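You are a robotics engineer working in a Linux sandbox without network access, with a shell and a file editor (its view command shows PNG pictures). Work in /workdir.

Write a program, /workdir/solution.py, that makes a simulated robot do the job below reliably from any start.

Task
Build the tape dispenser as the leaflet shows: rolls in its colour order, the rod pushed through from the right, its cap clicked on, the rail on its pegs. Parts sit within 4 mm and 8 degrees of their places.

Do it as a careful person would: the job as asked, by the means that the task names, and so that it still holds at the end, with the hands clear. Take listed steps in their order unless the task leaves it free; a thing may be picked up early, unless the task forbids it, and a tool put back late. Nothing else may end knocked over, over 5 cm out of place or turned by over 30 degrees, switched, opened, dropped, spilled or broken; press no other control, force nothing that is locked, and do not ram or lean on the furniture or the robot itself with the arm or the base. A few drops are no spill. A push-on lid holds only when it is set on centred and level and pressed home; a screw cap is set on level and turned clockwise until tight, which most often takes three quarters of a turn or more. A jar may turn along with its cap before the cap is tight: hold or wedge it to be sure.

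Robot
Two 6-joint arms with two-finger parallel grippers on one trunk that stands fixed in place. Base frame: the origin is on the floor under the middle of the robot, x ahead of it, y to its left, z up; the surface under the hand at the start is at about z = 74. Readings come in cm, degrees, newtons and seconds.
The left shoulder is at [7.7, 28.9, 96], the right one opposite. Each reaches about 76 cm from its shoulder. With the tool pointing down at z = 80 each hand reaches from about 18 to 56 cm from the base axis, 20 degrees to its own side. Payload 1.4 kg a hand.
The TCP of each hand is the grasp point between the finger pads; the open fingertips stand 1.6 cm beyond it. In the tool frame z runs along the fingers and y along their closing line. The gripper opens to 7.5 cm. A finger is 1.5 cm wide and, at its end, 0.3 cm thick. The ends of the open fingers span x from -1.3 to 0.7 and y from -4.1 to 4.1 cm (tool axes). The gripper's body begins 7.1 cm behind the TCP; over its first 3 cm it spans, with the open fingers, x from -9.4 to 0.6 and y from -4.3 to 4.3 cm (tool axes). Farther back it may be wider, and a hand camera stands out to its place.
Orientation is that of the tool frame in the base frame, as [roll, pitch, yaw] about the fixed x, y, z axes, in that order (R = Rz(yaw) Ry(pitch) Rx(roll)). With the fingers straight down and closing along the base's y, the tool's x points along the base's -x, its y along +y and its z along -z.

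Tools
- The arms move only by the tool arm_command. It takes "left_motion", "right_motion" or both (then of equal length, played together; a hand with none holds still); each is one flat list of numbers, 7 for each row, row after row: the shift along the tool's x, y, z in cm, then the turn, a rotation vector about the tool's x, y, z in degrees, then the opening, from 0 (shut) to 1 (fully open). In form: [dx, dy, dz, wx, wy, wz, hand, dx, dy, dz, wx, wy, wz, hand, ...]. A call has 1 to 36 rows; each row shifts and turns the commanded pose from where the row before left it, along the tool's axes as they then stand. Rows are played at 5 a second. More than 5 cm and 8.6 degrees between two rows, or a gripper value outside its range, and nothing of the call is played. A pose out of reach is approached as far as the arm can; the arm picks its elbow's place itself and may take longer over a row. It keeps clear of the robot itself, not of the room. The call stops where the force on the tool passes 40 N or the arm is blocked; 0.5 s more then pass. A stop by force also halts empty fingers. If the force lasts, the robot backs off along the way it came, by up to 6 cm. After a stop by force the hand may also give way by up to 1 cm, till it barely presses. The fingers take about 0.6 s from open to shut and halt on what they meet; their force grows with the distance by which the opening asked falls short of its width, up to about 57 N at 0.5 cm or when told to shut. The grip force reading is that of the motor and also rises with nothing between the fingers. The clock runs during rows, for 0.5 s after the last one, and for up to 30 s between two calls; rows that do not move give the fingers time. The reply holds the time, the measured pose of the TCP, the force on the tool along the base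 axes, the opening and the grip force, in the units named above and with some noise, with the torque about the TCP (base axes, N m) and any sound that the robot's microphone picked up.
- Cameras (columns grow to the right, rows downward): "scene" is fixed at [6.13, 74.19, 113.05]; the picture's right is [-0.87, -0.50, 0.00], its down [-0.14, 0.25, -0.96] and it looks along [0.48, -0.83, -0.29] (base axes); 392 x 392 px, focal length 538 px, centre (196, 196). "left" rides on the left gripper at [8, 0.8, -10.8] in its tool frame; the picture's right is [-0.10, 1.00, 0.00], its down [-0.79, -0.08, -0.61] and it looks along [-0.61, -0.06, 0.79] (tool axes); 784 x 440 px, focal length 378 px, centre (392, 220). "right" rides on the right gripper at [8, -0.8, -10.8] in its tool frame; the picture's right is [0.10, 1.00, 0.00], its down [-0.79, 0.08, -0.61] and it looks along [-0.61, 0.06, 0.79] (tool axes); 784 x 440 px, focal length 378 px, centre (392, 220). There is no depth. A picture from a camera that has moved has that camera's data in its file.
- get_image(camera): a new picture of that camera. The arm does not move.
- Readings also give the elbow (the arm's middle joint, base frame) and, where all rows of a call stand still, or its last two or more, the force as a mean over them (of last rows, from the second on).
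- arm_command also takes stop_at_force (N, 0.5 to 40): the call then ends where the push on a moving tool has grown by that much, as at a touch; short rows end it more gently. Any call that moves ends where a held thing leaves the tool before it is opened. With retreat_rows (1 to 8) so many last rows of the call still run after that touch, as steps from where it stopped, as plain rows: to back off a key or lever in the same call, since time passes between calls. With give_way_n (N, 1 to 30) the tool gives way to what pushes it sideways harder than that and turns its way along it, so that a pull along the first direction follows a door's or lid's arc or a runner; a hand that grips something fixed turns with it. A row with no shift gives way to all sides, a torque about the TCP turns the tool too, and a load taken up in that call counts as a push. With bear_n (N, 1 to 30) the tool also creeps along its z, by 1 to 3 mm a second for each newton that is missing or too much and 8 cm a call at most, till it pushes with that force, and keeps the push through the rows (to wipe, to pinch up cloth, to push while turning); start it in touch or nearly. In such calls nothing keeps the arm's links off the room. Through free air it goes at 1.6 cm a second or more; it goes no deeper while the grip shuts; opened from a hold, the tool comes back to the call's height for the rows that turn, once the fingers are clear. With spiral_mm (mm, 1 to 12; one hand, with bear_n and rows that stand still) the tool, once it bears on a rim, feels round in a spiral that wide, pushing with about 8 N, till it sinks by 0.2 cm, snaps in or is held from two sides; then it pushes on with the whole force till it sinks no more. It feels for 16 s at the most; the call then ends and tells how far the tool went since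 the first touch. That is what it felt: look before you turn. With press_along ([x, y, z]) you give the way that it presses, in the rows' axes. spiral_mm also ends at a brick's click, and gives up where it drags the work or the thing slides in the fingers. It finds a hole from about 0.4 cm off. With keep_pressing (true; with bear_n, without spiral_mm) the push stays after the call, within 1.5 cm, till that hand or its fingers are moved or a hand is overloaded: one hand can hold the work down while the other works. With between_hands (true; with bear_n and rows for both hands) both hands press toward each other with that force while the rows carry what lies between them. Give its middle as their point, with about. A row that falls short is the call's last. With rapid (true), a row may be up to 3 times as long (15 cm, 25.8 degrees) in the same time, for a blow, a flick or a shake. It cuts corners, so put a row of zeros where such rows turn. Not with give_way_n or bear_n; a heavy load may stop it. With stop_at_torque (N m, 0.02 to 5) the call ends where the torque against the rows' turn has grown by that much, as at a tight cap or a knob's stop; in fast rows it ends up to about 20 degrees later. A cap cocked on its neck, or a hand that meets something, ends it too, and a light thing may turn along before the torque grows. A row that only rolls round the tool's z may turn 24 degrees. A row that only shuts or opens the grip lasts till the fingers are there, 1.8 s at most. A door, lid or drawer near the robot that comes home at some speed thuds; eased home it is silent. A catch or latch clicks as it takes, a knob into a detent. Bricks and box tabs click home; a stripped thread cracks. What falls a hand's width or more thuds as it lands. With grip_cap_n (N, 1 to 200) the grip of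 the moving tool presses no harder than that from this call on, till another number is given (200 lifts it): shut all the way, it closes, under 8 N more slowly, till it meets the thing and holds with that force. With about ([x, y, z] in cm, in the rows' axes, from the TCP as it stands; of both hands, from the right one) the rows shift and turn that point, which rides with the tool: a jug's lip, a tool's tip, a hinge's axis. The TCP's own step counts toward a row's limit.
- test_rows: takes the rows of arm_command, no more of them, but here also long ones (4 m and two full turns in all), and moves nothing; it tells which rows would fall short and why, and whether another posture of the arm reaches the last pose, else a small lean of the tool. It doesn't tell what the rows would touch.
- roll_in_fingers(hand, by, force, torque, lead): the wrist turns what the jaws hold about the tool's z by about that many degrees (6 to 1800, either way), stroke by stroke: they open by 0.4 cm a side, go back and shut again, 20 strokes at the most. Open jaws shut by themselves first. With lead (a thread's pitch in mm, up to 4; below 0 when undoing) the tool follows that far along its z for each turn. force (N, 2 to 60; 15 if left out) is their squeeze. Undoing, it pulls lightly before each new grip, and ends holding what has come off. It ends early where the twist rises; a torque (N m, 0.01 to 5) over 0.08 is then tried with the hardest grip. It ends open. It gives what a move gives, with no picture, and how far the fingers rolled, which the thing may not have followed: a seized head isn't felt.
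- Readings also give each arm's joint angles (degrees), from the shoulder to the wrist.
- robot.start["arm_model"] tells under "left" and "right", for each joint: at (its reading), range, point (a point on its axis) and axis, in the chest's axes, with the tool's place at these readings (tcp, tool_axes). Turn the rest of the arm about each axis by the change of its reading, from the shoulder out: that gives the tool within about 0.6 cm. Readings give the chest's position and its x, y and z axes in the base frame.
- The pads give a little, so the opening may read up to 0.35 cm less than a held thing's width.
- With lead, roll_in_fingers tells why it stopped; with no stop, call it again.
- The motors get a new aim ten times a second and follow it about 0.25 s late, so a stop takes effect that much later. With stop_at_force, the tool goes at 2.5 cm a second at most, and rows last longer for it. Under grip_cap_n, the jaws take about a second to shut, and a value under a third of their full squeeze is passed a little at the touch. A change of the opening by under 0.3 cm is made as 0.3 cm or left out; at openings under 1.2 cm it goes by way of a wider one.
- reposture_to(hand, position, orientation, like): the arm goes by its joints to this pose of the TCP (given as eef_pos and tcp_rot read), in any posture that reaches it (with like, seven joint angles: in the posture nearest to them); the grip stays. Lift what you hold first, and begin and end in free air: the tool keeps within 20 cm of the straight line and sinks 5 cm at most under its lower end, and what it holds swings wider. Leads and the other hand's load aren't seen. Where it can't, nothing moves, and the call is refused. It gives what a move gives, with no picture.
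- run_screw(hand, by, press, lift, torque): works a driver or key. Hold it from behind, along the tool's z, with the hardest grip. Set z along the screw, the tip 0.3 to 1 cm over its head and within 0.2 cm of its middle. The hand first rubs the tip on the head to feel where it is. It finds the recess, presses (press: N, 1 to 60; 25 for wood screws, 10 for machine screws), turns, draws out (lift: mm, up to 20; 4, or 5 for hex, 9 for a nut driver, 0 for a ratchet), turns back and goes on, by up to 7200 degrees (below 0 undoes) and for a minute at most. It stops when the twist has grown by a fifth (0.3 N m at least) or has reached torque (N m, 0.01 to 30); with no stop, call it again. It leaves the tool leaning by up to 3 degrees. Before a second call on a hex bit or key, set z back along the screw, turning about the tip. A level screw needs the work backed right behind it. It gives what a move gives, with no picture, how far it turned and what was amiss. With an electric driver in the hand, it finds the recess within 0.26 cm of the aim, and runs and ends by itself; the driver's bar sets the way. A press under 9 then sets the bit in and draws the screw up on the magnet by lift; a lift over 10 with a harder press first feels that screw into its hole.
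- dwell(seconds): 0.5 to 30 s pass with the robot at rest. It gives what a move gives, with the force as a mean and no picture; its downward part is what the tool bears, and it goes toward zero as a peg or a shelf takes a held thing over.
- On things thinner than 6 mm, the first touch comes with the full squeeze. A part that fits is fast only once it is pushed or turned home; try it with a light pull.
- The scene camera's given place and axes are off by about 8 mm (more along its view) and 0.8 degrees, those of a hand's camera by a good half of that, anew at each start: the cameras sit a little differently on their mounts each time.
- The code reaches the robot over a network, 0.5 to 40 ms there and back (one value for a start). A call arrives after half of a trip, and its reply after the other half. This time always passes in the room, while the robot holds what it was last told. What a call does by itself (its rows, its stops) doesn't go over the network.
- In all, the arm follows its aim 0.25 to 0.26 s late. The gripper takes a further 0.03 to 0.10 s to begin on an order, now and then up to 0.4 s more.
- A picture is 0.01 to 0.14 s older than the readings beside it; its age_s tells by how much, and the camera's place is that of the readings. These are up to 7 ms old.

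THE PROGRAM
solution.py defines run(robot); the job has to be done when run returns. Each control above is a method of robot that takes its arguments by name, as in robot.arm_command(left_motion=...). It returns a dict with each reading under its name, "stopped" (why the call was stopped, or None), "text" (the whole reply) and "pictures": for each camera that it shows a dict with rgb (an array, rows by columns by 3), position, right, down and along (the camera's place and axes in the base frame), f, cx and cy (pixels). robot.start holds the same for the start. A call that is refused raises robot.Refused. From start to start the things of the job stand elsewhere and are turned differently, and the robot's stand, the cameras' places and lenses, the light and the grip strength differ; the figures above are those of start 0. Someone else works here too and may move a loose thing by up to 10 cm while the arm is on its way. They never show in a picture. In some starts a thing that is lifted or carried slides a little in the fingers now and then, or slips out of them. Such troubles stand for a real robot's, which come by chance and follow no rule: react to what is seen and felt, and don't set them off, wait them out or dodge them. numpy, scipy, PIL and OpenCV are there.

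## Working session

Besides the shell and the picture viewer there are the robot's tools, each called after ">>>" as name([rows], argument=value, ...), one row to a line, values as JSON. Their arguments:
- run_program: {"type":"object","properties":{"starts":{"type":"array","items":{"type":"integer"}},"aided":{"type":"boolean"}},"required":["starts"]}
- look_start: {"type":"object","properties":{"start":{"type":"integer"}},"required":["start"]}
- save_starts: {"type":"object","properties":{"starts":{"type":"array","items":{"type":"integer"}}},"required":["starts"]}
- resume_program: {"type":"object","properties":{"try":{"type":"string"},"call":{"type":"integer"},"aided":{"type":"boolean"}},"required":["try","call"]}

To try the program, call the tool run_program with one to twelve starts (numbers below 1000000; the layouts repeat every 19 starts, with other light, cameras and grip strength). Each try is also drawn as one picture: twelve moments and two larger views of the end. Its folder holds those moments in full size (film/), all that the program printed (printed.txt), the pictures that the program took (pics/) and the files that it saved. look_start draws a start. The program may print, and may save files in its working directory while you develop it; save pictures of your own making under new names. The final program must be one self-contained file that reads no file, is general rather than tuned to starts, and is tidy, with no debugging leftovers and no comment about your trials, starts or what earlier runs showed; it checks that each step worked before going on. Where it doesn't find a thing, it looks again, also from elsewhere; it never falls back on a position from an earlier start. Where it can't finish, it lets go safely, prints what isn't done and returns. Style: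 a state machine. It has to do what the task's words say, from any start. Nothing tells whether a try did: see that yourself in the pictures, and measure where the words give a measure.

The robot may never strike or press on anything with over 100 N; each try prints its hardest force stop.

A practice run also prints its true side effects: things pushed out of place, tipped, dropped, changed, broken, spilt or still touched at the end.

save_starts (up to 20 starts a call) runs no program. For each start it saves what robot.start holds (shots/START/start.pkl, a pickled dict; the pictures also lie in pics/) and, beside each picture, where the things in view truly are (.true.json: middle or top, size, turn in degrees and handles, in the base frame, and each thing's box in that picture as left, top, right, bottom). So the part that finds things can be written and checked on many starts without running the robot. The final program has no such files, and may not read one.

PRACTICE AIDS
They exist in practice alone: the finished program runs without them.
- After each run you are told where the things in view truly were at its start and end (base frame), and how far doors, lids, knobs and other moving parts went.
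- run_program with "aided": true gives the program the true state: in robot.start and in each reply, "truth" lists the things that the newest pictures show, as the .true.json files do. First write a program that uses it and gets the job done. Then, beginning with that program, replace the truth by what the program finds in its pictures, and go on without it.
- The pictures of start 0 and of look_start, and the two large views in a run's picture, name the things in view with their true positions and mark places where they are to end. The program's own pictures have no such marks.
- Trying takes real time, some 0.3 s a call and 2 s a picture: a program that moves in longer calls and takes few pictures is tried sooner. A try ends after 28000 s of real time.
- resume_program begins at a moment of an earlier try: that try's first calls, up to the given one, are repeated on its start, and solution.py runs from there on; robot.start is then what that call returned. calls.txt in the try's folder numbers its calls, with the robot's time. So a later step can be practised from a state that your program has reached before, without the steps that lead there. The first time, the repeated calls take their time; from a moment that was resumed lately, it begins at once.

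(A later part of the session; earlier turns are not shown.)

```bash
cd /workdir && cat src/f_arm.py src/g_find.py
```

```text
# ---------------------------------------------------------------- one arm

FRICTION = np.array([0.23, 0.65, 0.56, 0.35, 0.43, 0.45])   # degrees by which each joint trails its aim
STIFFNESS = np.array([80.0, 80, 80, 11, 10, 10])            # N m per radian
FLEX = 0.022                                                 # cm for each newton that the motors do not see
PLAY = 0.15
BOARD_GUESS = (36.0, 0.0, 74.8)


def tool_axes(yaw=0.0, pitch=0.0, roll=0.0):
    """Fingers down with the camera on the near side, then leaned forward, sideways and turned."""
    return spin(Z, yaw) @ spin(X, roll) @ spin(Y, 180 - pitch)


def eased(count):
    return (1 - np.cos(np.pi * np.arange(1, count + 1) / count)) / 2


class Lag:
    """By how many degrees each joint trails its aim: a bias from loads, and friction against its motion."""

    SCATTER = np.array([0.05] * 3 + [0.0027] * 3)   # of the tool, from one stop to the next

    def __init__(self):
        self.bias, self.friction = np.zeros(6), FRICTION.copy()
        self.cov = np.diag(np.repeat([0.5, 0.12], 6)) ** 2

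    def at(self, lead):
        return self.bias + self.friction * lead

    def lead(self, lag):
        return np.clip((lag - self.bias) / self.friction, -1, 1)

    def doubt(self, bias, friction=0.0):
        self.cov = self.cov + np.diag(np.repeat([bias, friction], 6)) ** 2

    def learn(self, lead, lag, jacobian):
        """Takes in the lag of the joints that were sliding when a move ended."""
        spread = np.linalg.pinv(jacobian) * self.SCATTER
        scatter, sliding = spread @ spread.T, np.abs(lead) == 1
        self.cov[:6, :6] += 0.2 * scatter
        H = np.c_[np.eye(6), np.diag(lead)][sliding]
        noise = (scatter + 0.002 * np.eye(6))[sliding][:, sliding]
        gain = self.cov @ H.T @ np.linalg.inv(H @ self.cov @ H.T + noise)
        step = gain @ (lag - self.at(lead))[sliding]
        self.bias = self.bias + step[:6]
        self.friction = np.clip(self.friction + step[6:], 0.3 * FRICTION, 2.5 * FRICTION)
        self.cov = self.cov - gain @ H @ self.cov


def send(paths, **options):
    """Plays joint aims and openings on one arm or both; tells why the motion was cut short, if it was."""
    arms = list(paths)
    for first in range(0, len(paths[arms[0]]), 36):
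        pieces = {arm: path[first:first + 36] for arm, path in paths.items()}
        reply = arms[0].robot.arm_command(**{arm.hand + "_motion": arm.rows(pieces[arm]) for arm in arms}, **options)
        for arm in arms:
            arm.aim, arm.opening = pieces[arm][-1]
            arm.read(reply)
        for arm in arms: TRACE.append(dict(hand=arm.hand, aims=np.array([p[0] for p in paths[arm][first:first + 36]]), q=arm.q, bias=np.c_[arm.lag.bias, arm.lag.friction], f=reply[arm.hand + "_wrist_force"], t=reply[arm.hand + "_ft_torque"], load=arm.load and arm.load.name, time=reply["time"], text=reply["text"], J=arm.kin.jacobian(arm.q)))  #dev
        if reply["stopped"] or "short" in reply["text"]:
            note("STOP", reply["stopped"], reply["text"][:200])  #dev
            for arm in arms:
                arm.resync()
            return reply["stopped"] or "fell short"
    return None


class Arm:
    """A hand with its camera. Poses are the true ones, in the board's frame."""

    def __init__(self, robot, hand):
        self.robot, self.hand, self.side = robot, hand, 1 if hand == "left" else -1
        self.kin = Kinematics(robot.start, hand)
        self.cal = Calibration(self.kin, BOARD_GUESS)
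        self.q, self.slack, self.mount, self.lag = None, np.zeros(6), None, Lag()
        self.load, self.hold, self.grasp, self.origin = None, None, None, None
        self.read(robot.start)
        self.aim, self.opening = self.q, min(self.width, OPEN)

    def read(self, reply):
        roll, pitch, yaw = reply[self.hand + "_tcp_rot"]
        self.reading = shift(*reply[self.hand + "_eef_pos"]) @ spin(Z, yaw) @ spin(Y, pitch) @ spin(X, roll)
        rounded, q = np.array(reply[self.hand + "_joint angles"])[JOINTS], self.kin.inverse(self.reading)
        q = rounded if q is None or np.abs(q - rounded).max() > 3 else q
        if self.q is not None:
            self.slack = np.clip(self.slack + (q - self.q) / PLAY, -1, 1)
        self.q, self.reply, self.width = q, reply, reply[self.hand + "_gripper_width"]

    def resync(self):
        self.aim = self.q + self.lag.at(0)
        self.lag.doubt(0.5)

    @property
    def pose(self):
        return self.cal.pose(self.q, self.slack)

    def joints(self, pose):
        """Motor angles for a pose, or None if it is not well within reach."""
        q = self.cal.joints(pose)
        if q is None or q[2] < 18 or (q < self.kin.limits[:, 0] + 3).any() or (q > self.kin.limits[:, 1] - 3).any():
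            return None
        return q

    def strain(self, q):
        """How awkward a posture is: 0 when easy, about 1 near a limit."""
        room = np.minimum(q - self.kin.limits[:, 0], self.kin.limits[:, 1] - q)
        return (np.maximum(1 - room / 20, 0) ** 2).sum() + max((55 - q[2]) / 37, 0) ** 2

    def solids(self, q=None, width=None):
        """The hand and the forearm."""
        q = self.q if q is None else q
        tool, points, axes = self.kin.chain(q)
        along = unit(points[3] - points[2])
        forearm = inverse(tool) @ frame(np.array([along, axes[2], cross(along, axes[2])]).T, points[3])
        pose = self.cal.pose(q, self.slack)
        return hand_solids(pose, self.width if width is None else width) + [(FOREARM, pose @ forearm)]

    def rows(self, path):
        numbers, before = [], self.aim
        for aim, opening in path:
            step = inverse(self.kin.forward(before)) @ self.kin.forward(aim)
            numbers += [*step[:3, 3], *np.degrees(rotvec(step[:3, :3])), min(max(opening / OPEN, 0), 1)]
            before = aim
        return [float(n) for n in numbers]

    def play(self, aims, opening=None, **options):
        opening = self.opening if opening is None else opening
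        return send({self: [(aim, opening) for aim in aims]}, **options)

    def led(self, path):
        """Aims that run ahead of a joint path by as much as each joint trails, and the joints' last directions."""
        lead, aims = self.lag.lead(self.aim - self.q), []
        for before, q in zip([self.q, *path], path):
            lead = np.clip(lead + (q - before) / 0.08, -1, 1)
            aims.append(q + self.lag.at(lead))
        return aims, lead

    def follow(self, path, opening=None, free=True, **options):
        """Moves along a joint path and comes to rest. A move in free air teaches the lag."""
        start, (aims, lead) = self.q, self.led(path)
        stopped = self.play(aims + aims[-1:], opening, **options)
        way = np.abs(self.q - start).max()
        self.lag.doubt(min(0.01 + 0.015 * way, 0.4), min(0.005 + 0.003 * way, 0.06))
        if free and not stopped:
            driven = ((path[-1] - np.array([start, *path])) * lead).max(0) > 0.7
            self.lag.learn(lead * driven, self.aim - self.q, self.kin.jacobian(self.q))
            if not self.load and np.abs(self.lag.bias).max() > 2.5:   # more than any sag: a stop has put the aim off
                self.aim, self.lag.bias = self.aim - self.lag.bias, np.zeros(6)
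        return stopped

    def swing(self, *goals, opening=None, speed=16.0):
        """Moves every joint evenly to its goal, from one posture to the next."""
        path = []
        for start, goal in zip((self.q, *goals), goals):
            poses = [self.kin.forward(start + s * (goal - start)) for s in np.linspace(0, 1, 7)]
            far, angle = 6 * np.max([apart(a, b) for a, b in zip(poses, poses[1:])], axis=0)
            path += [start + s * (goal - start) for s in eased(int(np.pi / 2 * max(far * 5 / speed, angle / 7)) + 2)]
        return self.follow(path, opening)

    def through(self, poses):
        """The joint path through poses, of which the first is about the present one."""
        path = [self.cal.joints(pose, self.slack) for pose in poses]
        if any(q is None for q in path):
            raise Trouble("a move is out of reach")
        return [q + (self.q - path[0]) * s for q, s in zip(path, np.linspace(1, 0, len(path)))][1:]

    def line(self, goal, speed=4.0, opening=None, **options):
        return self.follow(self.through([self.pose, *between(self.pose, goal, speed)]), opening, **options)

    def reach(self, goal, tolerance):
        """Goes straight to a pose in free air, again if a load makes the hand fall short of it."""
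        for _ in range(4):
            if apart(self.pose, goal)[0] > tolerance:
                self.line(goal)

    def arrive(self, goal, way=-1.5 * Z):
        """Comes to a pose along a way, with a run-up for every joint: only that makes the stop repeatable."""
        start, end = (self.cal.joints(pose) for pose in (shift(*-way) @ goal, goal))
        if start is None or end is None:
            raise Trouble("a move is out of reach")
        side = np.where(end - start > -0.2, 1, -1)
        run, end = side * np.maximum(np.abs(end - start), 1.0), self.cal.joints(goal, side)
        back = end - run - self.q
        path = [self.q + s * back for s in eased(int(np.abs(back).max() / 2) + 2)]
        return self.follow(path + [end - s * run for s in np.linspace(1, 0, 5)])

    def grip(self, opening, force=200):
        self.play([self.aim], opening, grip_cap_n=force)

    def picture(self):
        view = View(self.robot.get_image(camera=self.hand)["pictures"][self.hand])
        if self.mount is None:
            self.find_mount(view)
        return view

    def find_mount(self, view):
        """Where the camera truly sits on the hand, from the outline of the open fingers."""
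        view.pose = inverse(self.reading) @ view.given
        fit = Fit(finger_outline(self.width), np.eye(4), [0.45] * 3 + [0.4] * 3, [view])
        if fit.support > 0.8:
            self.mount = inverse(fit.pose) @ view.pose

    def look(self, free=True):
        """A picture with the camera's true pose. In free air it also teaches the calibration."""
        view, back = self.picture(), inverse(self.mount)
        view.stand(self.pose, self.mount, self.width)
        fix = grid_fix(view, view.pose)
        if fix is not None:
            fix = self.whole_cells(view, fix)
        if fix is not None:
            view.stand(fix @ back, self.mount, self.width)
            view.fixed = True
            if free:
                self.cal.learn(self.q, self.slack, view.tool)
            self.cal.pin(self.q, self.slack, view.tool)
        return view

    def whole_cells(self, view, fix):
        """Settles which grid cells are in view, by the calibration and by the board's rims."""
        cells = [None, None]
        for _ in range(2 if self.cal.anchor is not None else 0):
            steps = [range(-2, 3) if cell is None else [cell] for cell in cells]
            options = [shift(GRID * i, GRID * j) @ fix for i, j in itertools.product(*steps)]
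            misfit = self.cal.misfit(self.q, self.slack, [T @ inverse(self.mount) for T in options])
            best, second = np.sort([*misfit, np.inf])[:2]
            if best < 60 and second > 2 * best + 10:
                return options[misfit.argmin()]
            cells = edge_cells(view, fix)
        cells = edge_cells(view, fix)
        return None if None in cells else shift(GRID * cells[0], GRID * cells[1]) @ fix


class Push:
    """A hand that bears along a line through a point of its tool, with the give of its joints made up for."""

    def __init__(self, arm, origin, point, way):
        self.arm, self.origin, self.point, self.way = arm, origin, np.asarray(point, float), way
        self.force, self.trim = 0.0, np.zeros(6)

    @property
    def depth(self):
        """How far the hand has come beyond its origin."""
        return self.way @ (apply(self.arm.pose, self.point) - apply(self.origin, self.point)) - FLEX * self.force

    def posture(self, depth):
        q = self.arm.cal.joints(shift(*(depth + FLEX * self.force) * self.way) @ self.origin, self.arm.slack)
        if q is None:
            raise Trouble("a push is out of reach")
        return q

    def give(self, q):
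        """The degrees by which each joint gives under one newton."""
        way = self.way @ self.arm.cal.robot[:3, :3]
        lever = self.arm.kin.forward(q)[:3, :3] @ self.point
        return np.degrees(np.degrees(np.r_[way, cross(lever, way)] @ self.arm.kin.jacobian(q)) / 100 / STIFFNESS)

    def path(self, depth):
        """Rows toward a depth, which also take out what the hand is off its line."""
        arm, q = self.arm, self.posture(depth)
        self.trim = 0.8 * self.trim + 0.6 * (self.posture(self.depth) - arm.q)
        goal = q + arm.lag.at(0) + self.force * self.give(q) + self.trim
        return [(arm.aim + s * (goal - arm.aim), arm.opening) for s in (1 / 3, 2 / 3, 1)]


class Weight(Push):
    """A push that holds a thing down; how deep the hand is tells nothing about the work."""

    depth = 0.0


class Press:
    """One hand drives along its line while the other, if there is one, stands its ground against it."""

    def __init__(self, driver, anvil=None, balance=0.0):
        self.driver, self.anvil, self.balance = driver, anvil, balance
        self.snapped, self.force, self.short = False, 0.0, 0.0

    @property
    def backed(self):
        return self.anvil.depth if self.anvil else 0.0

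    def step(self, depth):
        paths = {self.driver.arm: self.driver.path(depth)}
        if self.anvil:
            self.anvil.force = self.driver.force + self.balance
            paths[self.anvil.arm] = self.anvil.path(0)
        stopped, leeway = send(paths), 4 + self.driver.force / 4
        self.balance = np.clip(self.balance - 1.6 * self.backed, -leeway, leeway)
        self.snapped |= any(sound in self.driver.arm.reply["text"] for sound in ("snap", "click"))
        note("  vice %.1f %.1f  %.2f %.2f" % (self.driver.force, self.balance, self.driver.depth, self.backed), *[(difference(shift(*p.depth * p.way) @ p.origin, p.arm.pose) * [1, 1, 1, 57, 57, 57])[[0, 2, 3, 5]] for p in (self.driver, self.anvil) if p], self.driver.arm.reply[self.driver.arm.hand + "_wrist_force"], "SNAP" * self.snapped)  #dev
        if stopped:
            self.driver.force = self.balance = 0.0
        return stopped

    def close(self, depth, rate, most, known=0.0):
        """Presses on to a depth, a snap or the most force, then eases off; keeps that force and the shortfall.

        The force grows by up to that rate in each step in which the hand falls behind, and faster
        while it is under one that is known to be needed.
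        """
        driver = self.driver
        for _ in range(100):
            before = driver.depth
            if self.step(min(before + 0.8, depth + 0.3 - self.backed)):
                break
            if driver.depth + self.backed > depth or self.snapped or driver.force > most:
                break
            gain = max(rate, (known - driver.force) / 2)
            driver.force = max(driver.force + gain * max(1 - (driver.depth - before) / 0.6, -1.5), 0)
        reached, balance = driver.depth, self.balance
        self.force, self.short = driver.force, depth - reached - self.backed
        note("pressed %d steps %.1f N short %.2f" % (_, self.force, self.short), self.snapped)  #dev
        tru(driver.arm, "end")  #dev
        for share in np.linspace(1, 0, int(self.force / 5) + 2)[1:]:
            driver.force, self.balance = share * self.force, share * balance
            if self.step(reached):
                break
        for push in filter(None, (driver, self.anvil)):
            push.arm.lag.doubt(0.5)


# ---------------------------------------------------------------- finding things

CELL = 0.5
PRINTED_HUES = {"pink": 67, "yellow": 329, "green": 266, "blue": 183, "purple": 106}


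def occupancy(views, points, colour):
    """For each point: it has that colour in the pictures that see it, and none shows the mat behind it."""
    total, count, empty = np.zeros((3, len(points)), np.float32)
    for view in views:
        uv, eye = view.project(points), view.pose[:3, 3]
        seen = sample(view.clear(), uv) * ((points - eye) @ view.pose[:3, 2] > 3)
        behind = eye + (points - eye) * eye[2] / np.maximum(eye[2] - points[:, 2:], 0.1)
        like_table = (colour == "wood") & (np.abs(behind[:, :2]) > BOARD).any(1)
        total += seen * view.likeness(colour, uv) * (1 - 0.4 * like_table)
        empty = np.maximum(empty, seen * view.likeness("mat", uv))
        count += seen
    return total / np.maximum(count, 1) * (1 - empty)


def template(shape, rest):
    """Weighted probes (point, colour, weight) inside and round a shape that lies in a resting pose."""
    probes = []
    for solid, colour in zip(shape.solids, shape.colours):
        points = apply(rest, solid.points)
        low, high = points.min(0), points.max(0)
        counts = np.clip((high - low) / 0.7, 1, np.clip((high - low) / 1.5, 2, 7)).astype(int)
        xs, ys, zs = (np.linspace(a, b, 2 * count + 1)[1::2] for a, b, count in zip(low, high, counts))
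        inside = box(xs, ys, zs)
        inside[:, :2] += (inside[:, :2] - (low + high)[:2] / 2) * 0.1
        zs = zs[len(zs) // 2:]
        around = np.vstack([box((low[0] - 1, high[0] + 1), ys, zs), box(xs, (low[1] - 1, high[1] + 1), zs)])
        probes += [(p, colour, 1 / len(inside)) for p in inside] + [(p, colour, -0.8 / len(around)) for p in around]
    return probes


def candidates(views, shape, rest, yaws, count, taken, margin):
    """The likeliest poses of a shape that rests on the board or within a margin round it, best first."""
    xs, ys = (np.arange(-half + CELL, half, CELL) for half in BOARD + margin)
    plane, layers, pad = box(xs, ys, (0,)), {}, 30
    plane[:, 2] = ground(plane)
    probes = template(shape, rest)
    for point, colour, _ in probes:
        key = colour, round(point[2] / CELL)
        if key not in layers:
            layers[key] = np.pad(occupancy(views, plane + key[1] * CELL * Z, colour).reshape(len(xs), len(ys)), pad)
    scores = np.zeros((len(yaws), len(xs), len(ys)), np.float32)
    for score, yaw in zip(scores, yaws):
        cells = np.rint(apply(spin(Z, yaw), [p for p, _, _ in probes]) / CELL).astype(int)
        for (i, j, k), (_, colour, weight) in zip(cells + [pad, pad, 0], probes):
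            score += weight / len(shape.colours) * layers[colour, k][i:i + len(xs), j:j + len(ys)]
    best, found = scores.max(0), []
    for points in (apply(pose, solid.points) for solid, pose in taken):
        if points[:, 2].max() > rest[2, 3] + 0.2:
            footprint = np.rint((points[:, 1::-1] - (ys[0], xs[0])) / CELL).astype(np.int32)
            cv2.fillConvexPoly(best, cv2.convexHull(footprint), 0)
    while len(found) < count and best.max() > 0.15:
        i, j = np.unravel_index(best.argmax(), best.shape)
        found.append(frame(p=plane[i * len(ys) + j]) @ spin(Z, yaws[scores[:, i, j].argmax()]) @ rest)
        best[max(i - 3, 0):i + 4, max(j - 3, 0):j + 4] = 0
    return found


def leaflet_order(view):
    """The colours, left to right, that the leaflet's plan shows between the rod's red ends; None if unclear."""
    red = cv2.morphologyEx((view.map("red") * view.clear() > 0.5).astype(np.uint8), cv2.MORPH_OPEN, square(3))
    _, _, stats, centres = cv2.connectedComponentsWithStats(red)
    shades = Shades(view.raw)
    shades, readings = np.dstack([shades.warm, shades.tint]), []
    for left, right in itertools.permutations(centres[1:][np.argsort(-stats[1:, 4])[:20]] + 0.5, 2):
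        along = right - left
        across, middles = along[::-1] * [1, -1], (left + right) / 2 - CRADLES[:, None] / 19.9 * along
        rightward = view.pose[:3, :2] @ along
        if -rightward[1] < max(50, 0.8 * np.linalg.norm(along)):
            continue
        paper = np.median(sample(shades, np.vstack([middles + k * across for k in (-0.4, -0.3, 0.3, 0.4)])), axis=0)
        warm, tint = (np.mean([sample(shades, middles + k * across) for k in (-0.05, 0, 0.05)], axis=0) - paper).T
        if np.hypot(warm, tint).min() > 0.15:
            hues = np.degrees(np.arctan2(tint, warm))
            readings += [(np.abs(wrap(hues - [PRINTED_HUES[colour] for colour in order])).max(), order)
                         for order in itertools.permutations(ROLL_COLOURS)]
    error, order = min(readings, default=(180, None))
    note("leaflet", error, order)  #dev
    return order if error < 25 else None
```

```bash
cd /workdir && cat src/h_scene.py; cat camstat.py; cat ed6.py; cat xdev.py; cat lg.sh
```

```text
# ---------------------------------------------------------------- the scene

LEAFLET_FOOT, LEAFLET_LEAN = 19.0, 0.5
LEAFLET = Solid([(x + LEAFLET_LEAN * z, y, z) for x in (LEAFLET_FOOT, 32) for y in (-32, 30) for z in (-1, 29)])
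BESIDE = [Solid(box((-17, 32), (side * 47, side * 75), (-1, 6))) for side in (1, -1)]
TRUNK = [Solid(box((-20, 13), (-45, 45), (60, 89))), Solid(box((-20, 10), (-45, 45), (89, 105)))]


def lowest(bodies):
    return min(apply(T, solid.points)[:, 2].min() for solid, T in bodies)


def highest(bodies):
    return max(apply(T, solid.points)[:, 2].max() for solid, T in bodies)


class Scene:
    """Both arms and what is known of the things round them."""

    def __init__(self, robot):
        self.left, self.right = self.arms = Arm(robot, "left"), Arm(robot, "right")
        self.racks, self.leaflet = [], shift()
        self.base = Part("base", BASE, BASE_RESTS, guises=[spin(Z, 180)])
        rolled = [spin(Z, yaw) @ spin(Y, angle) for angle in (0, 15, 30) for yaw in (0, 180)][1:]
        self.rolls = [Part(colour + " roll", roll_shape(colour), ROLL_RESTS, rolled, rack=(2.4, 2.8, 1.3), laid=1)
                      for colour in ROLL_COLOURS]
        self.rod = Part("rod", ROD, ROD_RESTS, rack=(1.0, 8.0, 1.4), laid=1)
        self.cap = Part("cap", CAP, CAP_RESTS, guises=[spin(Z, a) for a in (90, 180, 270)], rack=(1.3, 1.3, 0.7))
        self.dividers = [Part("divider", DIVIDER, DIVIDER_RESTS, [spin(Z, 180)], rack=(3.2, 0.9, 0.95), laid=2)
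                         for _ in SLOTS]
        self.rail = Part("rail", RAIL, RAIL_RESTS, [spin(Z, 180)])
        for part in (*self.rolls, self.rod, self.cap):
            part.round = True
        self.parts = [self.base, *self.rolls, self.rod, self.cap, *self.dividers, self.rail]

    def other(self, arm):
        return self.right if arm is self.left else self.left

    def bodies(self, without=(), racks=True):
        """The solids of all parts whose place is known, and of the racks."""
        return [body for part in self.parts if part.pose is not None and part not in without
                for body in part.shape.at(part.pose)] + self.racks * racks

    def room(self, arm, q, width=None, load=None, alone=False, enough=2.0):
        """The clearance of an arm in a posture, with its load or with a given (part, hold)."""
        part, hold = load or (arm.load, arm.hold)
        *hand, forearm = arm.solids(q, width)
        hand += part.shape.at(arm.cal.pose(q, arm.slack) @ hold) if part else []
        fixed = [(LEAFLET, self.leaflet)] + [(solid, shift()) for solid in BESIDE]
        points = np.vstack([apply(T, solid.points) for solid, T in hand])
        least = min(enough, (points[:, 2] - ground(points)).min())
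        least = clearance(hand + [forearm], self.bodies([part]) + fixed, least)
        if not alone:
            least = clearance(hand + [forearm], self.other(arm).solids(), least + 2) - 2
        return clearance(hand, [(solid, arm.cal.robot) for solid in TRUNK], least + 1.5) - 1.5

    def height(self, arm, q):
        """How far the fingers or their load are over the mat."""
        tool = arm.cal.pose(q, arm.slack)
        return lowest(finger_solids(tool, arm.width) + (arm.load.shape.at(tool @ arm.hold) if arm.load else []))

    def passable(self, arm, route, width, margin):
        """Whether the swings from posture to posture keep clear, and high except near their two ends."""
        ends = [(arm.kin.forward(q)[:3, 3], self.room(arm, q, width), self.height(arm, q))
                for q in (route[0], route[-1])]
        for a, b in zip(route, route[1:]):
            far, angle = apart(arm.kin.forward(a), arm.kin.forward(b))
            for s in np.linspace(0, 1, int(far / 1.5 + angle / 6) + 3)[1:]:
                q, need, high = a + s * (b - a), margin, 9.5
                for tip, room, height in ends:
                    away = arm.kin.forward(q)[:3, 3] - tip
                    need = min(need, room - 0.25 + 0.15 * np.linalg.norm(away))
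                    high = min(high, height - 2.5 + np.linalg.norm(away[:2]))
                if self.height(arm, q) < high or self.room(arm, q, width, enough=need + 0.1) < need:
                    return False
        return True

    def nearest(self, arm, pose):
        """A posture in free air at this pose, or as near to it as the arm reaches."""
        easy = apply(arm.cal.robot, (31, 26 * arm.side, 93))
        for s in np.linspace(0, 1, 11):
            q = arm.joints(frame(pose[:3, :3], pose[:3, 3] + s * (easy - pose[:3, 3])))
            if q is not None and self.room(arm, q) > 1.5:
                return q
        return None

    def travel(self, arm, goal, opening=None):
        """Swings an arm to a posture, over whatever is in the way."""
        if goal is None:
            raise Trouble("a pose is out of reach")
        width = max(arm.width, opening or 0)
        here, there = arm.pose, arm.cal.pose(goal, arm.slack)
        routes, detours = [[]], []
        for height in (10.5, 14, 18):
            up, over = (self.nearest(arm, shift(z=max(height - self.height(arm, q), 0)) @ T)
                        for q, T in ((arm.q, here), (goal, there)))
            routes += [[up], [over], [up, over]]
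            if up is not None and over is not None:
                halfway = shift(z=7) @ arm.cal.pose((up + over) / 2, arm.slack)
                detours += [[up, self.nearest(arm, pose), over] for pose in (halfway, self.parked(arm))]
        for margin, route in itertools.product((1.5, 0.8), routes + detours):
            if all(q is not None for q in route) and self.passable(arm, [arm.q, *route, goal], width, margin):
                stopped = arm.swing(*route, goal, opening=opening)
                if stopped:
                    raise Trouble("the %s arm was stopped on its way: %s" % (arm.hand, stopped))
                return
        raise Trouble("the %s arm has no clear way" % arm.hand)

    def parked(self, arm):
        return arm.cal.robot @ shift(27, 36 * arm.side, 96) @ tool_axes(-30 * arm.side)

    def park(self, arm):
        q = self.nearest(arm, self.parked(arm))
        if q is None or np.abs(q - arm.q).max() > 5:
            self.travel(arm, q)

    def watch(self, arm, target, yaw, pitch, distance, origin=None):
        """Brings a camera to where it sees a point of the base, or of another frame, clear of the fingers."""
        origin = self.base.pose if origin is None else origin
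        axes = (origin @ tool_axes(yaw, pitch))[:3, :3]
        eye = apply(origin, target) - distance * axes @ arm.mount[:3, :3] @ unit(np.array([0, -0.3, 1]))
        self.travel(arm, self.nearest(arm, frame(axes, eye - axes @ arm.mount[:3, 3])), None if arm.load else 0)

    def spot(self, x, y, yaw=0.0):
        """A pose on the mat, given by its place before the robot."""
        return flat(*apply(self.left.cal.robot, (x, y, 0))[:2], yaw)

    def look(self, arm, free=True):
        view = arm.look(free)
        view.fingers += self.other(arm).solids()
        KEEP.append(dict(jpg=cv2.imencode('.png', view.raw.astype(np.uint8))[1], f=view.f, pose=view.pose, fixed=view.fixed, tool=view.tool, width=arm.width, hand=arm.hand, parts=[p.pose for p in self.parts]))  #dev
        note('look', len(KEEP) - 1, arm.hand, view.fixed, arm.cal.rest[:3], arm.reply['time'])  #dev
        return view

    def fit(self, part, expected, spread, views, pivot=(0, 0, 0)):
        spread = np.array(spread) * [1, 1, 1, 1, not part.round, 1]
        riders = [rider for rider in self.parts if rider.seat is not None and part is self.base]
        others = self.bodies([part, *riders])
        others += [body for rider in riders for body in rider.shape.at(expected @ rider.seat)]
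        return Fit(part.shape, expected, spread, views, others, pivot)

    def book(self, part, pose):
        part.pose = pose
        if part.seat is not None:
            part.seat = inverse(self.base.pose) @ pose

    def set_base(self, pose):
        self.base.pose = pose
        for part in self.parts:
            if part.seat is not None:
                part.pose = None if pose is None else pose @ part.seat

    def best_guise(self, part, guess, spread, views):
        return max((self.fit(part, guess @ guise, spread, views) for guise in part.guises),
                   key=lambda fit: (fit.support - 0.6) * fit.count if fit.support > 0.6 else fit.support - 0.6)

    def lost(self):
        return [part for part in self.parts if part.pose is None and part.seat is None]

    def search(self, views, least, margin):
        """Finds in these pictures the parts whose place is not known; each find explains what it hides.

        What can roll is also looked for within the margin round the board.
        """
        fresh = []
        for threshold in (0.75, 0.64, 0.6, least, least):
            for shape in dict.fromkeys(part.shape for part in self.lost()):
                fresh += self.search_shape(shape, views, threshold, margin)
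                self.set_base(self.base.pose)
        for part in fresh:
            part.pose = self.fit(part, part.pose, np.array(part.spread) / 2, views).pose
            behind = (apply(part.pose, part.shape.points) @ (1, 0, -LEAFLET_LEAN)).max() - LEAFLET_FOOT
            self.leaflet = shift(x=np.clip(behind, self.leaflet[0, 3], 5))   # it stands behind what lies before it
        self.set_base(self.base.pose)

    def search_shape(self, shape, views, threshold, margin):
        missing = [part for part in self.lost() if part.shape is shape]
        found, finds, part = [], [], missing[0]
        for unusual, (rest, yaws, spread) in enumerate(part.rests):
            count = (2 if unusual else 6) + 2 * len(missing)
            for guess in candidates(views, shape, rest, yaws, count, self.bodies(racks=False), margin * part.round):
                fit = self.best_guise(part, guess, spread, views)
                found += [(fit.support - 0.08 * bool(unusual), fit.pose, spread)] * (fit.count > 50)
        for support, pose, spread in sorted(found, key=lambda item: -item[0]):
            others = self.bodies([self.base] * int(pose[2, 3] > DECK + 1.2), racks=False)
            if missing and support > threshold and clearance(shape.at(pose), others, 0) > -0.25:
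                finds.append(missing.pop())
                finds[-1].pose, finds[-1].spread, finds[-1].place = pose, spread, None
                note("found", part.name, pose[:3, 3], round(yaw_of(pose), 1), support, threshold)  #dev
        return finds


from dbg import *
import glob,sys,os
def stat(rgb):
    a=cv2.GaussianBlur(rgb.astype(np.float32),(0,0),2)[::4,::4]+2;r,g,b=cv2.split(a)
    m=(b>1.15*r)&(b>1.08*g)&(g>0.93*r)&(g<1.7*r)&(b>15)
    if m.sum()<200: return None
    m&=b>0.6*np.percentile(b[m],85)
    med=np.median(a[m],0)-2
    G=rgb[...,1].astype(np.float32);hp=G-cv2.GaussianBlur(G,(0,0),1.5)
    noise=1.48*np.median(np.abs(hp[::4,::4][m]))/med[1]
    g1=np.hypot(*np.gradient(cv2.GaussianBlur(G,(0,0),0.5)));g2=np.hypot(*np.gradient(cv2.GaussianBlur(G,(0,0),2.5)))
    sharp=np.percentile(g1,99.7)/np.percentile(g2,99.7)
    return med[1],np.log(med[2]/med[0]),np.log(med[0]*med[2]/med[1]**2),noise,sharp,(rgb.max(2)>=254).mean(),m.mean()
def allstats():
    out=[]
    for d in glob.glob('/workdir/shots/*'):
        if not os.path.exists(d+'/start.pkl'): continue
        s=pickle.load(open(d+'/start.pkl','rb'))
        for h in('left','right'):
            t=stat(np.asarray(s['pictures'][h]['rgb'])[...,:3])
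            if t is None: print('no mat',d,h)
            else: out.append((int(d.split('/')[-1]),h[0],*t))
    return out
if __name__=='__main__':
    out=allstats();print(len(out),'cameras')
    for k,n in enumerate(('green','b/r','tint','noise','sharp','sat','mat share')):
        o=sorted(out,key=lambda x:x[2+k]);f=lambda L:' '.join('%d%s:%.3g'%(x[0],x[1],x[2+k]) for x in L)
        print(n,'| low',f(o[:6]),'| median %.3g'%o[len(o)//2][2+k],'| high',f(o[-6:]))
import glob
def sub(f,old,new):
    p=glob.glob('/workdir/src/%s_*.py'%f)[0];s=open(p).read()
    assert s.count(old)==1,(f,old,s.count(old))
    open(p,'w').write(s.replace(old,new))
if __name__=='__main__':
    sub('e','''    borders = [(rectangle(4.8, 10.0, DECK - 0.02), Z), ([(-1.75, -8.7, DECK), (-1.75, 8.7, DECK)], Z),
               ([(-4.8, 10, 0.02), (-4.8, -10, 0.02)], -X)]
    borders += [([(AXIS_X - 0.8 * side, y + 0.35 * side, DECK), (AXIS_X + 0.8 * side, y + 0.35 * side, DECK)], Z)
                for y in SLOTS for side in (1, -1)]
''','''    rim, foot = DECK + 0.07, 0.18
    tops = ([(-1.75, -8.7), (-1.75, 8.7)], [(-1.75, 10), (-4.8, 10), (-4.8, -10), (-1.75, -10)],
            [(4.15, -10), (4.8, -10), (4.8, 10), (4.15, 10)])
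    borders = [([(x, y, rim) for x, y in path], Z) for path in tops] + [([(-4.8, 10, foot), (-4.8, -10, foot)], -X)]
    for side in (1, -1):
        end = [(4.8, 10, rim), (4.8, 10, foot), (-4.8, 10, foot), (-4.8, 10, rim)]
        borders += [(np.array(end) * [side, side, 1], side * Y),
                    ([(AXIS_X + x * side, 10 * side, DECK - 0.02) for x in (2.9, -2.9)], Z)]
        borders += [([(AXIS_X + x * side, y + 0.35 * side, DECK) for x in (-0.8, 0.8)], Z) for y in SLOTS]
''')
    sub('e','''def rectangle(x, y, z):
    return closed(np.array([(-x, -y, z), (x, -y, z), (x, y, z), (-x, y, z)], float))


''','')
    sub('i','''            fits = [max(fits[0], self.fit(self.base, self.base.pose, self.base.spread, views), key=lambda fit: fit.support)]
''','''            moved = self.fit(self.base, self.base.pose, self.base.spread, views)
            if (moved.support - max(fits[0].support, 0.6)) * moved.count > 8:
                fits = [moved]
''')
    sub('j','self.watch(arm, (AXIS_X, 0, AXIS_Z), 0, 5, 25)','self.watch(arm, (-0.3, 0, AXIS_Z), 0, 5, 25)')
    # the table round the board
    sub('c','''def sample(image, uv):''','''def ground(points):
    """The level of the board, or of the table round it, under these points."""
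    return -0.8 * (np.abs(points[..., :2]) > BOARD + 0.5).any(-1)


def sample(image, uv):''')
    sub('g','''def candidates(views, shape, rest, yaws, count, taken):
    """The likeliest poses of a shape that rests somewhere on the board, best first."""
    xs, ys = (np.arange(-half + CELL, half, CELL) for half in BOARD)
    plane, layers, pad = box(xs, ys, (0,)), {}, 30
    probes = template(shape, rest)
''','''def candidates(views, shape, rest, yaws, count, taken, margin):
    """The likeliest poses of a shape that rests on the board or within a margin round it, best first."""
    xs, ys = (np.arange(-half + CELL, half, CELL) for half in BOARD + margin)
    plane, layers, pad = box(xs, ys, (0,)), {}, 30
    plane[:, 2] = ground(plane)
    probes = template(shape, rest)
''')
    sub('g','''        found.append(flat(xs[i], ys[j], yaws[scores[:, i, j].argmax()]) @ rest)''','''        found.append(frame(p=plane[i * len(ys) + j]) @ spin(Z, yaws[scores[:, i, j].argmax()]) @ rest)''')
    sub('h','''    def search(self, views, least):
        """Finds in these pictures the parts whose place is not known; each find explains what it hides."""''','''    def search(self, views, least, margin):
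        """Finds in these pictures the parts whose place is not known; each find explains what it hides.

        What can roll is also looked for within the margin round the board.
        """''')
    sub('h','self.search_shape(shape, views, threshold)','self.search_shape(shape, views, threshold, margin)')
    sub('h','def search_shape(self, shape, views, threshold):','def search_shape(self, shape, views, threshold, margin):')
    sub('h','candidates(views, shape, rest, yaws, count, self.bodies(racks=False)):','candidates(views, shape, rest, yaws, count, self.bodies(racks=False), margin * part.round):')
    sub('h','''            part.pose = self.fit(part, part.pose, np.array(part.spread) / 2, views).pose
''','''            part.pose = self.fit(part, part.pose, np.array(part.spread) / 2, views).pose
            behind = (apply(part.pose, part.shape.points) @ (1, 0, -LEAFLET_LEAN)).max() - LEAFLET_FOOT
            self.leaflet = shift(x=np.clip(behind, self.leaflet[0, 3], 5))   # it stands behind what lies before it
''')
    sub('h','''LEAFLET = Solid([(x + 0.25 * z, y, z) for x in (19.5, 32) for y in (-32, 30) for z in (-1, 29)])
BESIDE = [Solid(box((-17, 32), (side * 47, side * 75), (-1, 6))) for side in (1, -1)]''','''LEAFLET_FOOT, LEAFLET_LEAN = 19.5, 0.25
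LEAFLET = Solid([(x + LEAFLET_LEAN * z, y, z) for x in (LEAFLET_FOOT, 32) for y in (-32, 30) for z in (-1, 29)])
BESIDE = [Solid(box((-17, 32), (side * 47, side * 75), (-1, 6))) for side in (1, -1)]''')
    sub('h','''        self.racks = []
''','''        self.racks, self.leaflet = [], shift()
''')
    sub('h','''        fixed = [(solid, np.eye(4)) for solid in (LEAFLET, *BESIDE)]
        least = clearance(hand + [forearm], self.bodies([part]) + fixed, min(lowest(hand), enough))''','''        fixed = [(LEAFLET, self.leaflet)] + [(solid, shift()) for solid in BESIDE]
        points = np.vstack([apply(T, solid.points) for solid, T in hand])
        least = clearance(hand + [forearm], self.bodies([part]) + fixed, min(enough, (points[:, 2] - ground(points)).min()))''')
    sub('i','[(LEAFLET, np.eye(4))]','[(LEAFLET, self.leaflet)]')
    sub('i','either_way(0, (0, 0, 1.35), 0, (0, 20), 2.5, 4.2) + either_way(0, (0, 0, 0), 90, (-40, 50, 90), 4.4, 6.2)','''(either_way(0, (0, 0, 1.35), 0, (0, 20, 40), 2.5, 4.2)
                    + either_way(0, (0, 0, 0), 90, (-40, 50, 90), 4.4, 6.2))''')
    sub('j','for stations, least in ((SURVEY, 0.6), (SEARCH, 0.5)):','for stations, least, margin in ((SURVEY, 0.6, 0), (SEARCH, 0.5, 10)):')
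    sub('j','self.search(views, least)','self.search(views, least, margin)')
import pickle,traceback,glob,copy
class Proxy:
    def __init__(s,robot): s.r=robot;s.n=0;s.start=robot.start;s.Refused=robot.Refused;s.time=robot.start['time']
    def __getattr__(s,k):
        f=getattr(s.r,k)
        def g(**kw):
            s.n+=1;out=f(**kw);s.time=out.get('time',s.time);return out
        return g
CK=[]
def tru(J,tag):
    a=getattr(J,'right',J);R=a.robot
    if 'truth' not in a.reply: return
    t=R.get_image(camera='left')['truth']+R.get_image(camera='right')['truth']
    get=lambda n:sorted({tuple(x['centre']):x for x in t if x['name']==n}.values(),key=lambda x:x['centre'][1])
    if not get('dispenser base'): return
    b=get('dispenser base')[0];B=inverse(flat(*b['centre'][:2],wrap(b['yaw']+90,180),74.88))
    rel=lambda x,ref:'(%.1f %.1f %.1f/%s)'%(*(apply(B,x['centre'])-ref),x.get('tilt'))
    out=[rel(d,(AXIS_X,SLOTS[np.abs(SLOTS-apply(B,d['centre'])[1]).argmin()],AXIS_Z)) for d in get('divider')]
    for n,S in(('dispenser rod',ROD_SEAT),('end cap',CAP_SEAT),('front rail',RAIL_SEAT)):
        out+=[n.split()[-1]+rel(x,S[:3,3]) for x in get(n) if np.abs(apply(B,x['centre'])-S[:3,3])[[0,2]].max()<4]
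    out+=['rolls']+['%.1f'%min(apply(B,d['centre'])[1]-CRADLES,key=abs) for d in get('washi tape')]
    note('TRUE',tag,b['centre'][:2],b['yaw'],*out)
def checkpoint(J,state):
    P=J.left.robot
    arms=[dict(cal={k:getattr(a.cal,k) for k in('value','cov','anchor','rest')},lag=dict(a.lag.__dict__),f={k:getattr(a,k) for k in('q','slack','mount','aim','opening','hold','width','origin')},load=a.load and J.parts.index(a.load),grasp=a.grasp and a.grasp._replace(arm=None)._asdict()) for a in J.arms]
    job={k:v for k,v in J.__dict__.items() if isinstance(v,(int,float,bool,str,tuple,type(None),collections.Counter)) and k!='arms' and not isinstance(v,Grasp)}
    CK.append(copy.deepcopy(dict(n=P.n,time=P.time,state=state,arms=arms,job=job,parts=[(p.pose,p.spread,p.seat,p.place) for p in J.parts],racks=[(s.points,T) for s,T in J.racks],start={k:v for k,v in J.start.items() if k not in('pictures','truth')})))
    note('==',state,'call',P.n,'t',P.time)
def restore(P):
    now=P.start
    import base64
    c=pickle.loads(base64.b64decode(CKPT))
    assert abs(c['time']-now['time'])<3,(c['time'],now['time'])
    P.start=c['start'];P.n=c['n'];J=Job(P);J.__dict__.update(c['job']);J.lookouts=[]
    for a,d in zip(J.arms,c['arms']):
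        a.cal.__dict__.update(d['cal']);a.lag.__dict__.update(d['lag']);a.__dict__.update(d['f']);a.read(now)
        a.load=None if d['load'] is None else J.parts[d['load']];a.grasp=d['grasp'] and Grasp(**d['grasp'])._replace(arm=a)
        for g in(J.head_grasp,J.cap_grasp):
            if a.grasp and np.allclose(a.grasp.tool,g.tool): a.grasp=g
    for p,d in zip(J.parts,c['parts']): p.pose,p.spread,p.seat,p.place=(*d,None)[:4]
    for p in J.dividers:
        if p.seat is not None: p.place=shift(AXIS_X,SLOTS[np.abs(SLOTS-p.seat[1,3]).argmin()],AXIS_Z)
    J.racks=[(Solid(p),T) for p,T in c['racks']]
    return J,c['state']
def run(robot):
    P=Proxy(robot)
    try:
        J,state=restore(P) if robot.start['time']>0.5 else (Job(P),'get_bearings')
        if 'experiment' in globals(): experiment(J,state)
        else: J.run(state if hasattr(J,state) else J.next_state())
        checkpoint(J,'end')
    except Exception: print(traceback.format_exc()[-500:])
    open('log.txt','w').write('\n'.join(LOG))
    for n,o in(('keep',KEEP),('trace',TRACE),('ck',CK)): pickle.dump(o,open(n+'.pkl','wb'))
#!/bin/bash
# compact log: trims joined on one line
grep -v '^found' /workdir/runs/$1*/log.txt | awk '/^  trim/{printf "t(%s) ",$2;next}{print}' | sed -E 's/  */ /g;s/\[ /[/g;s/(^|[^0-9])0\.([0-9])/\1.\2/g' | cut -c1-${2:-210}
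```

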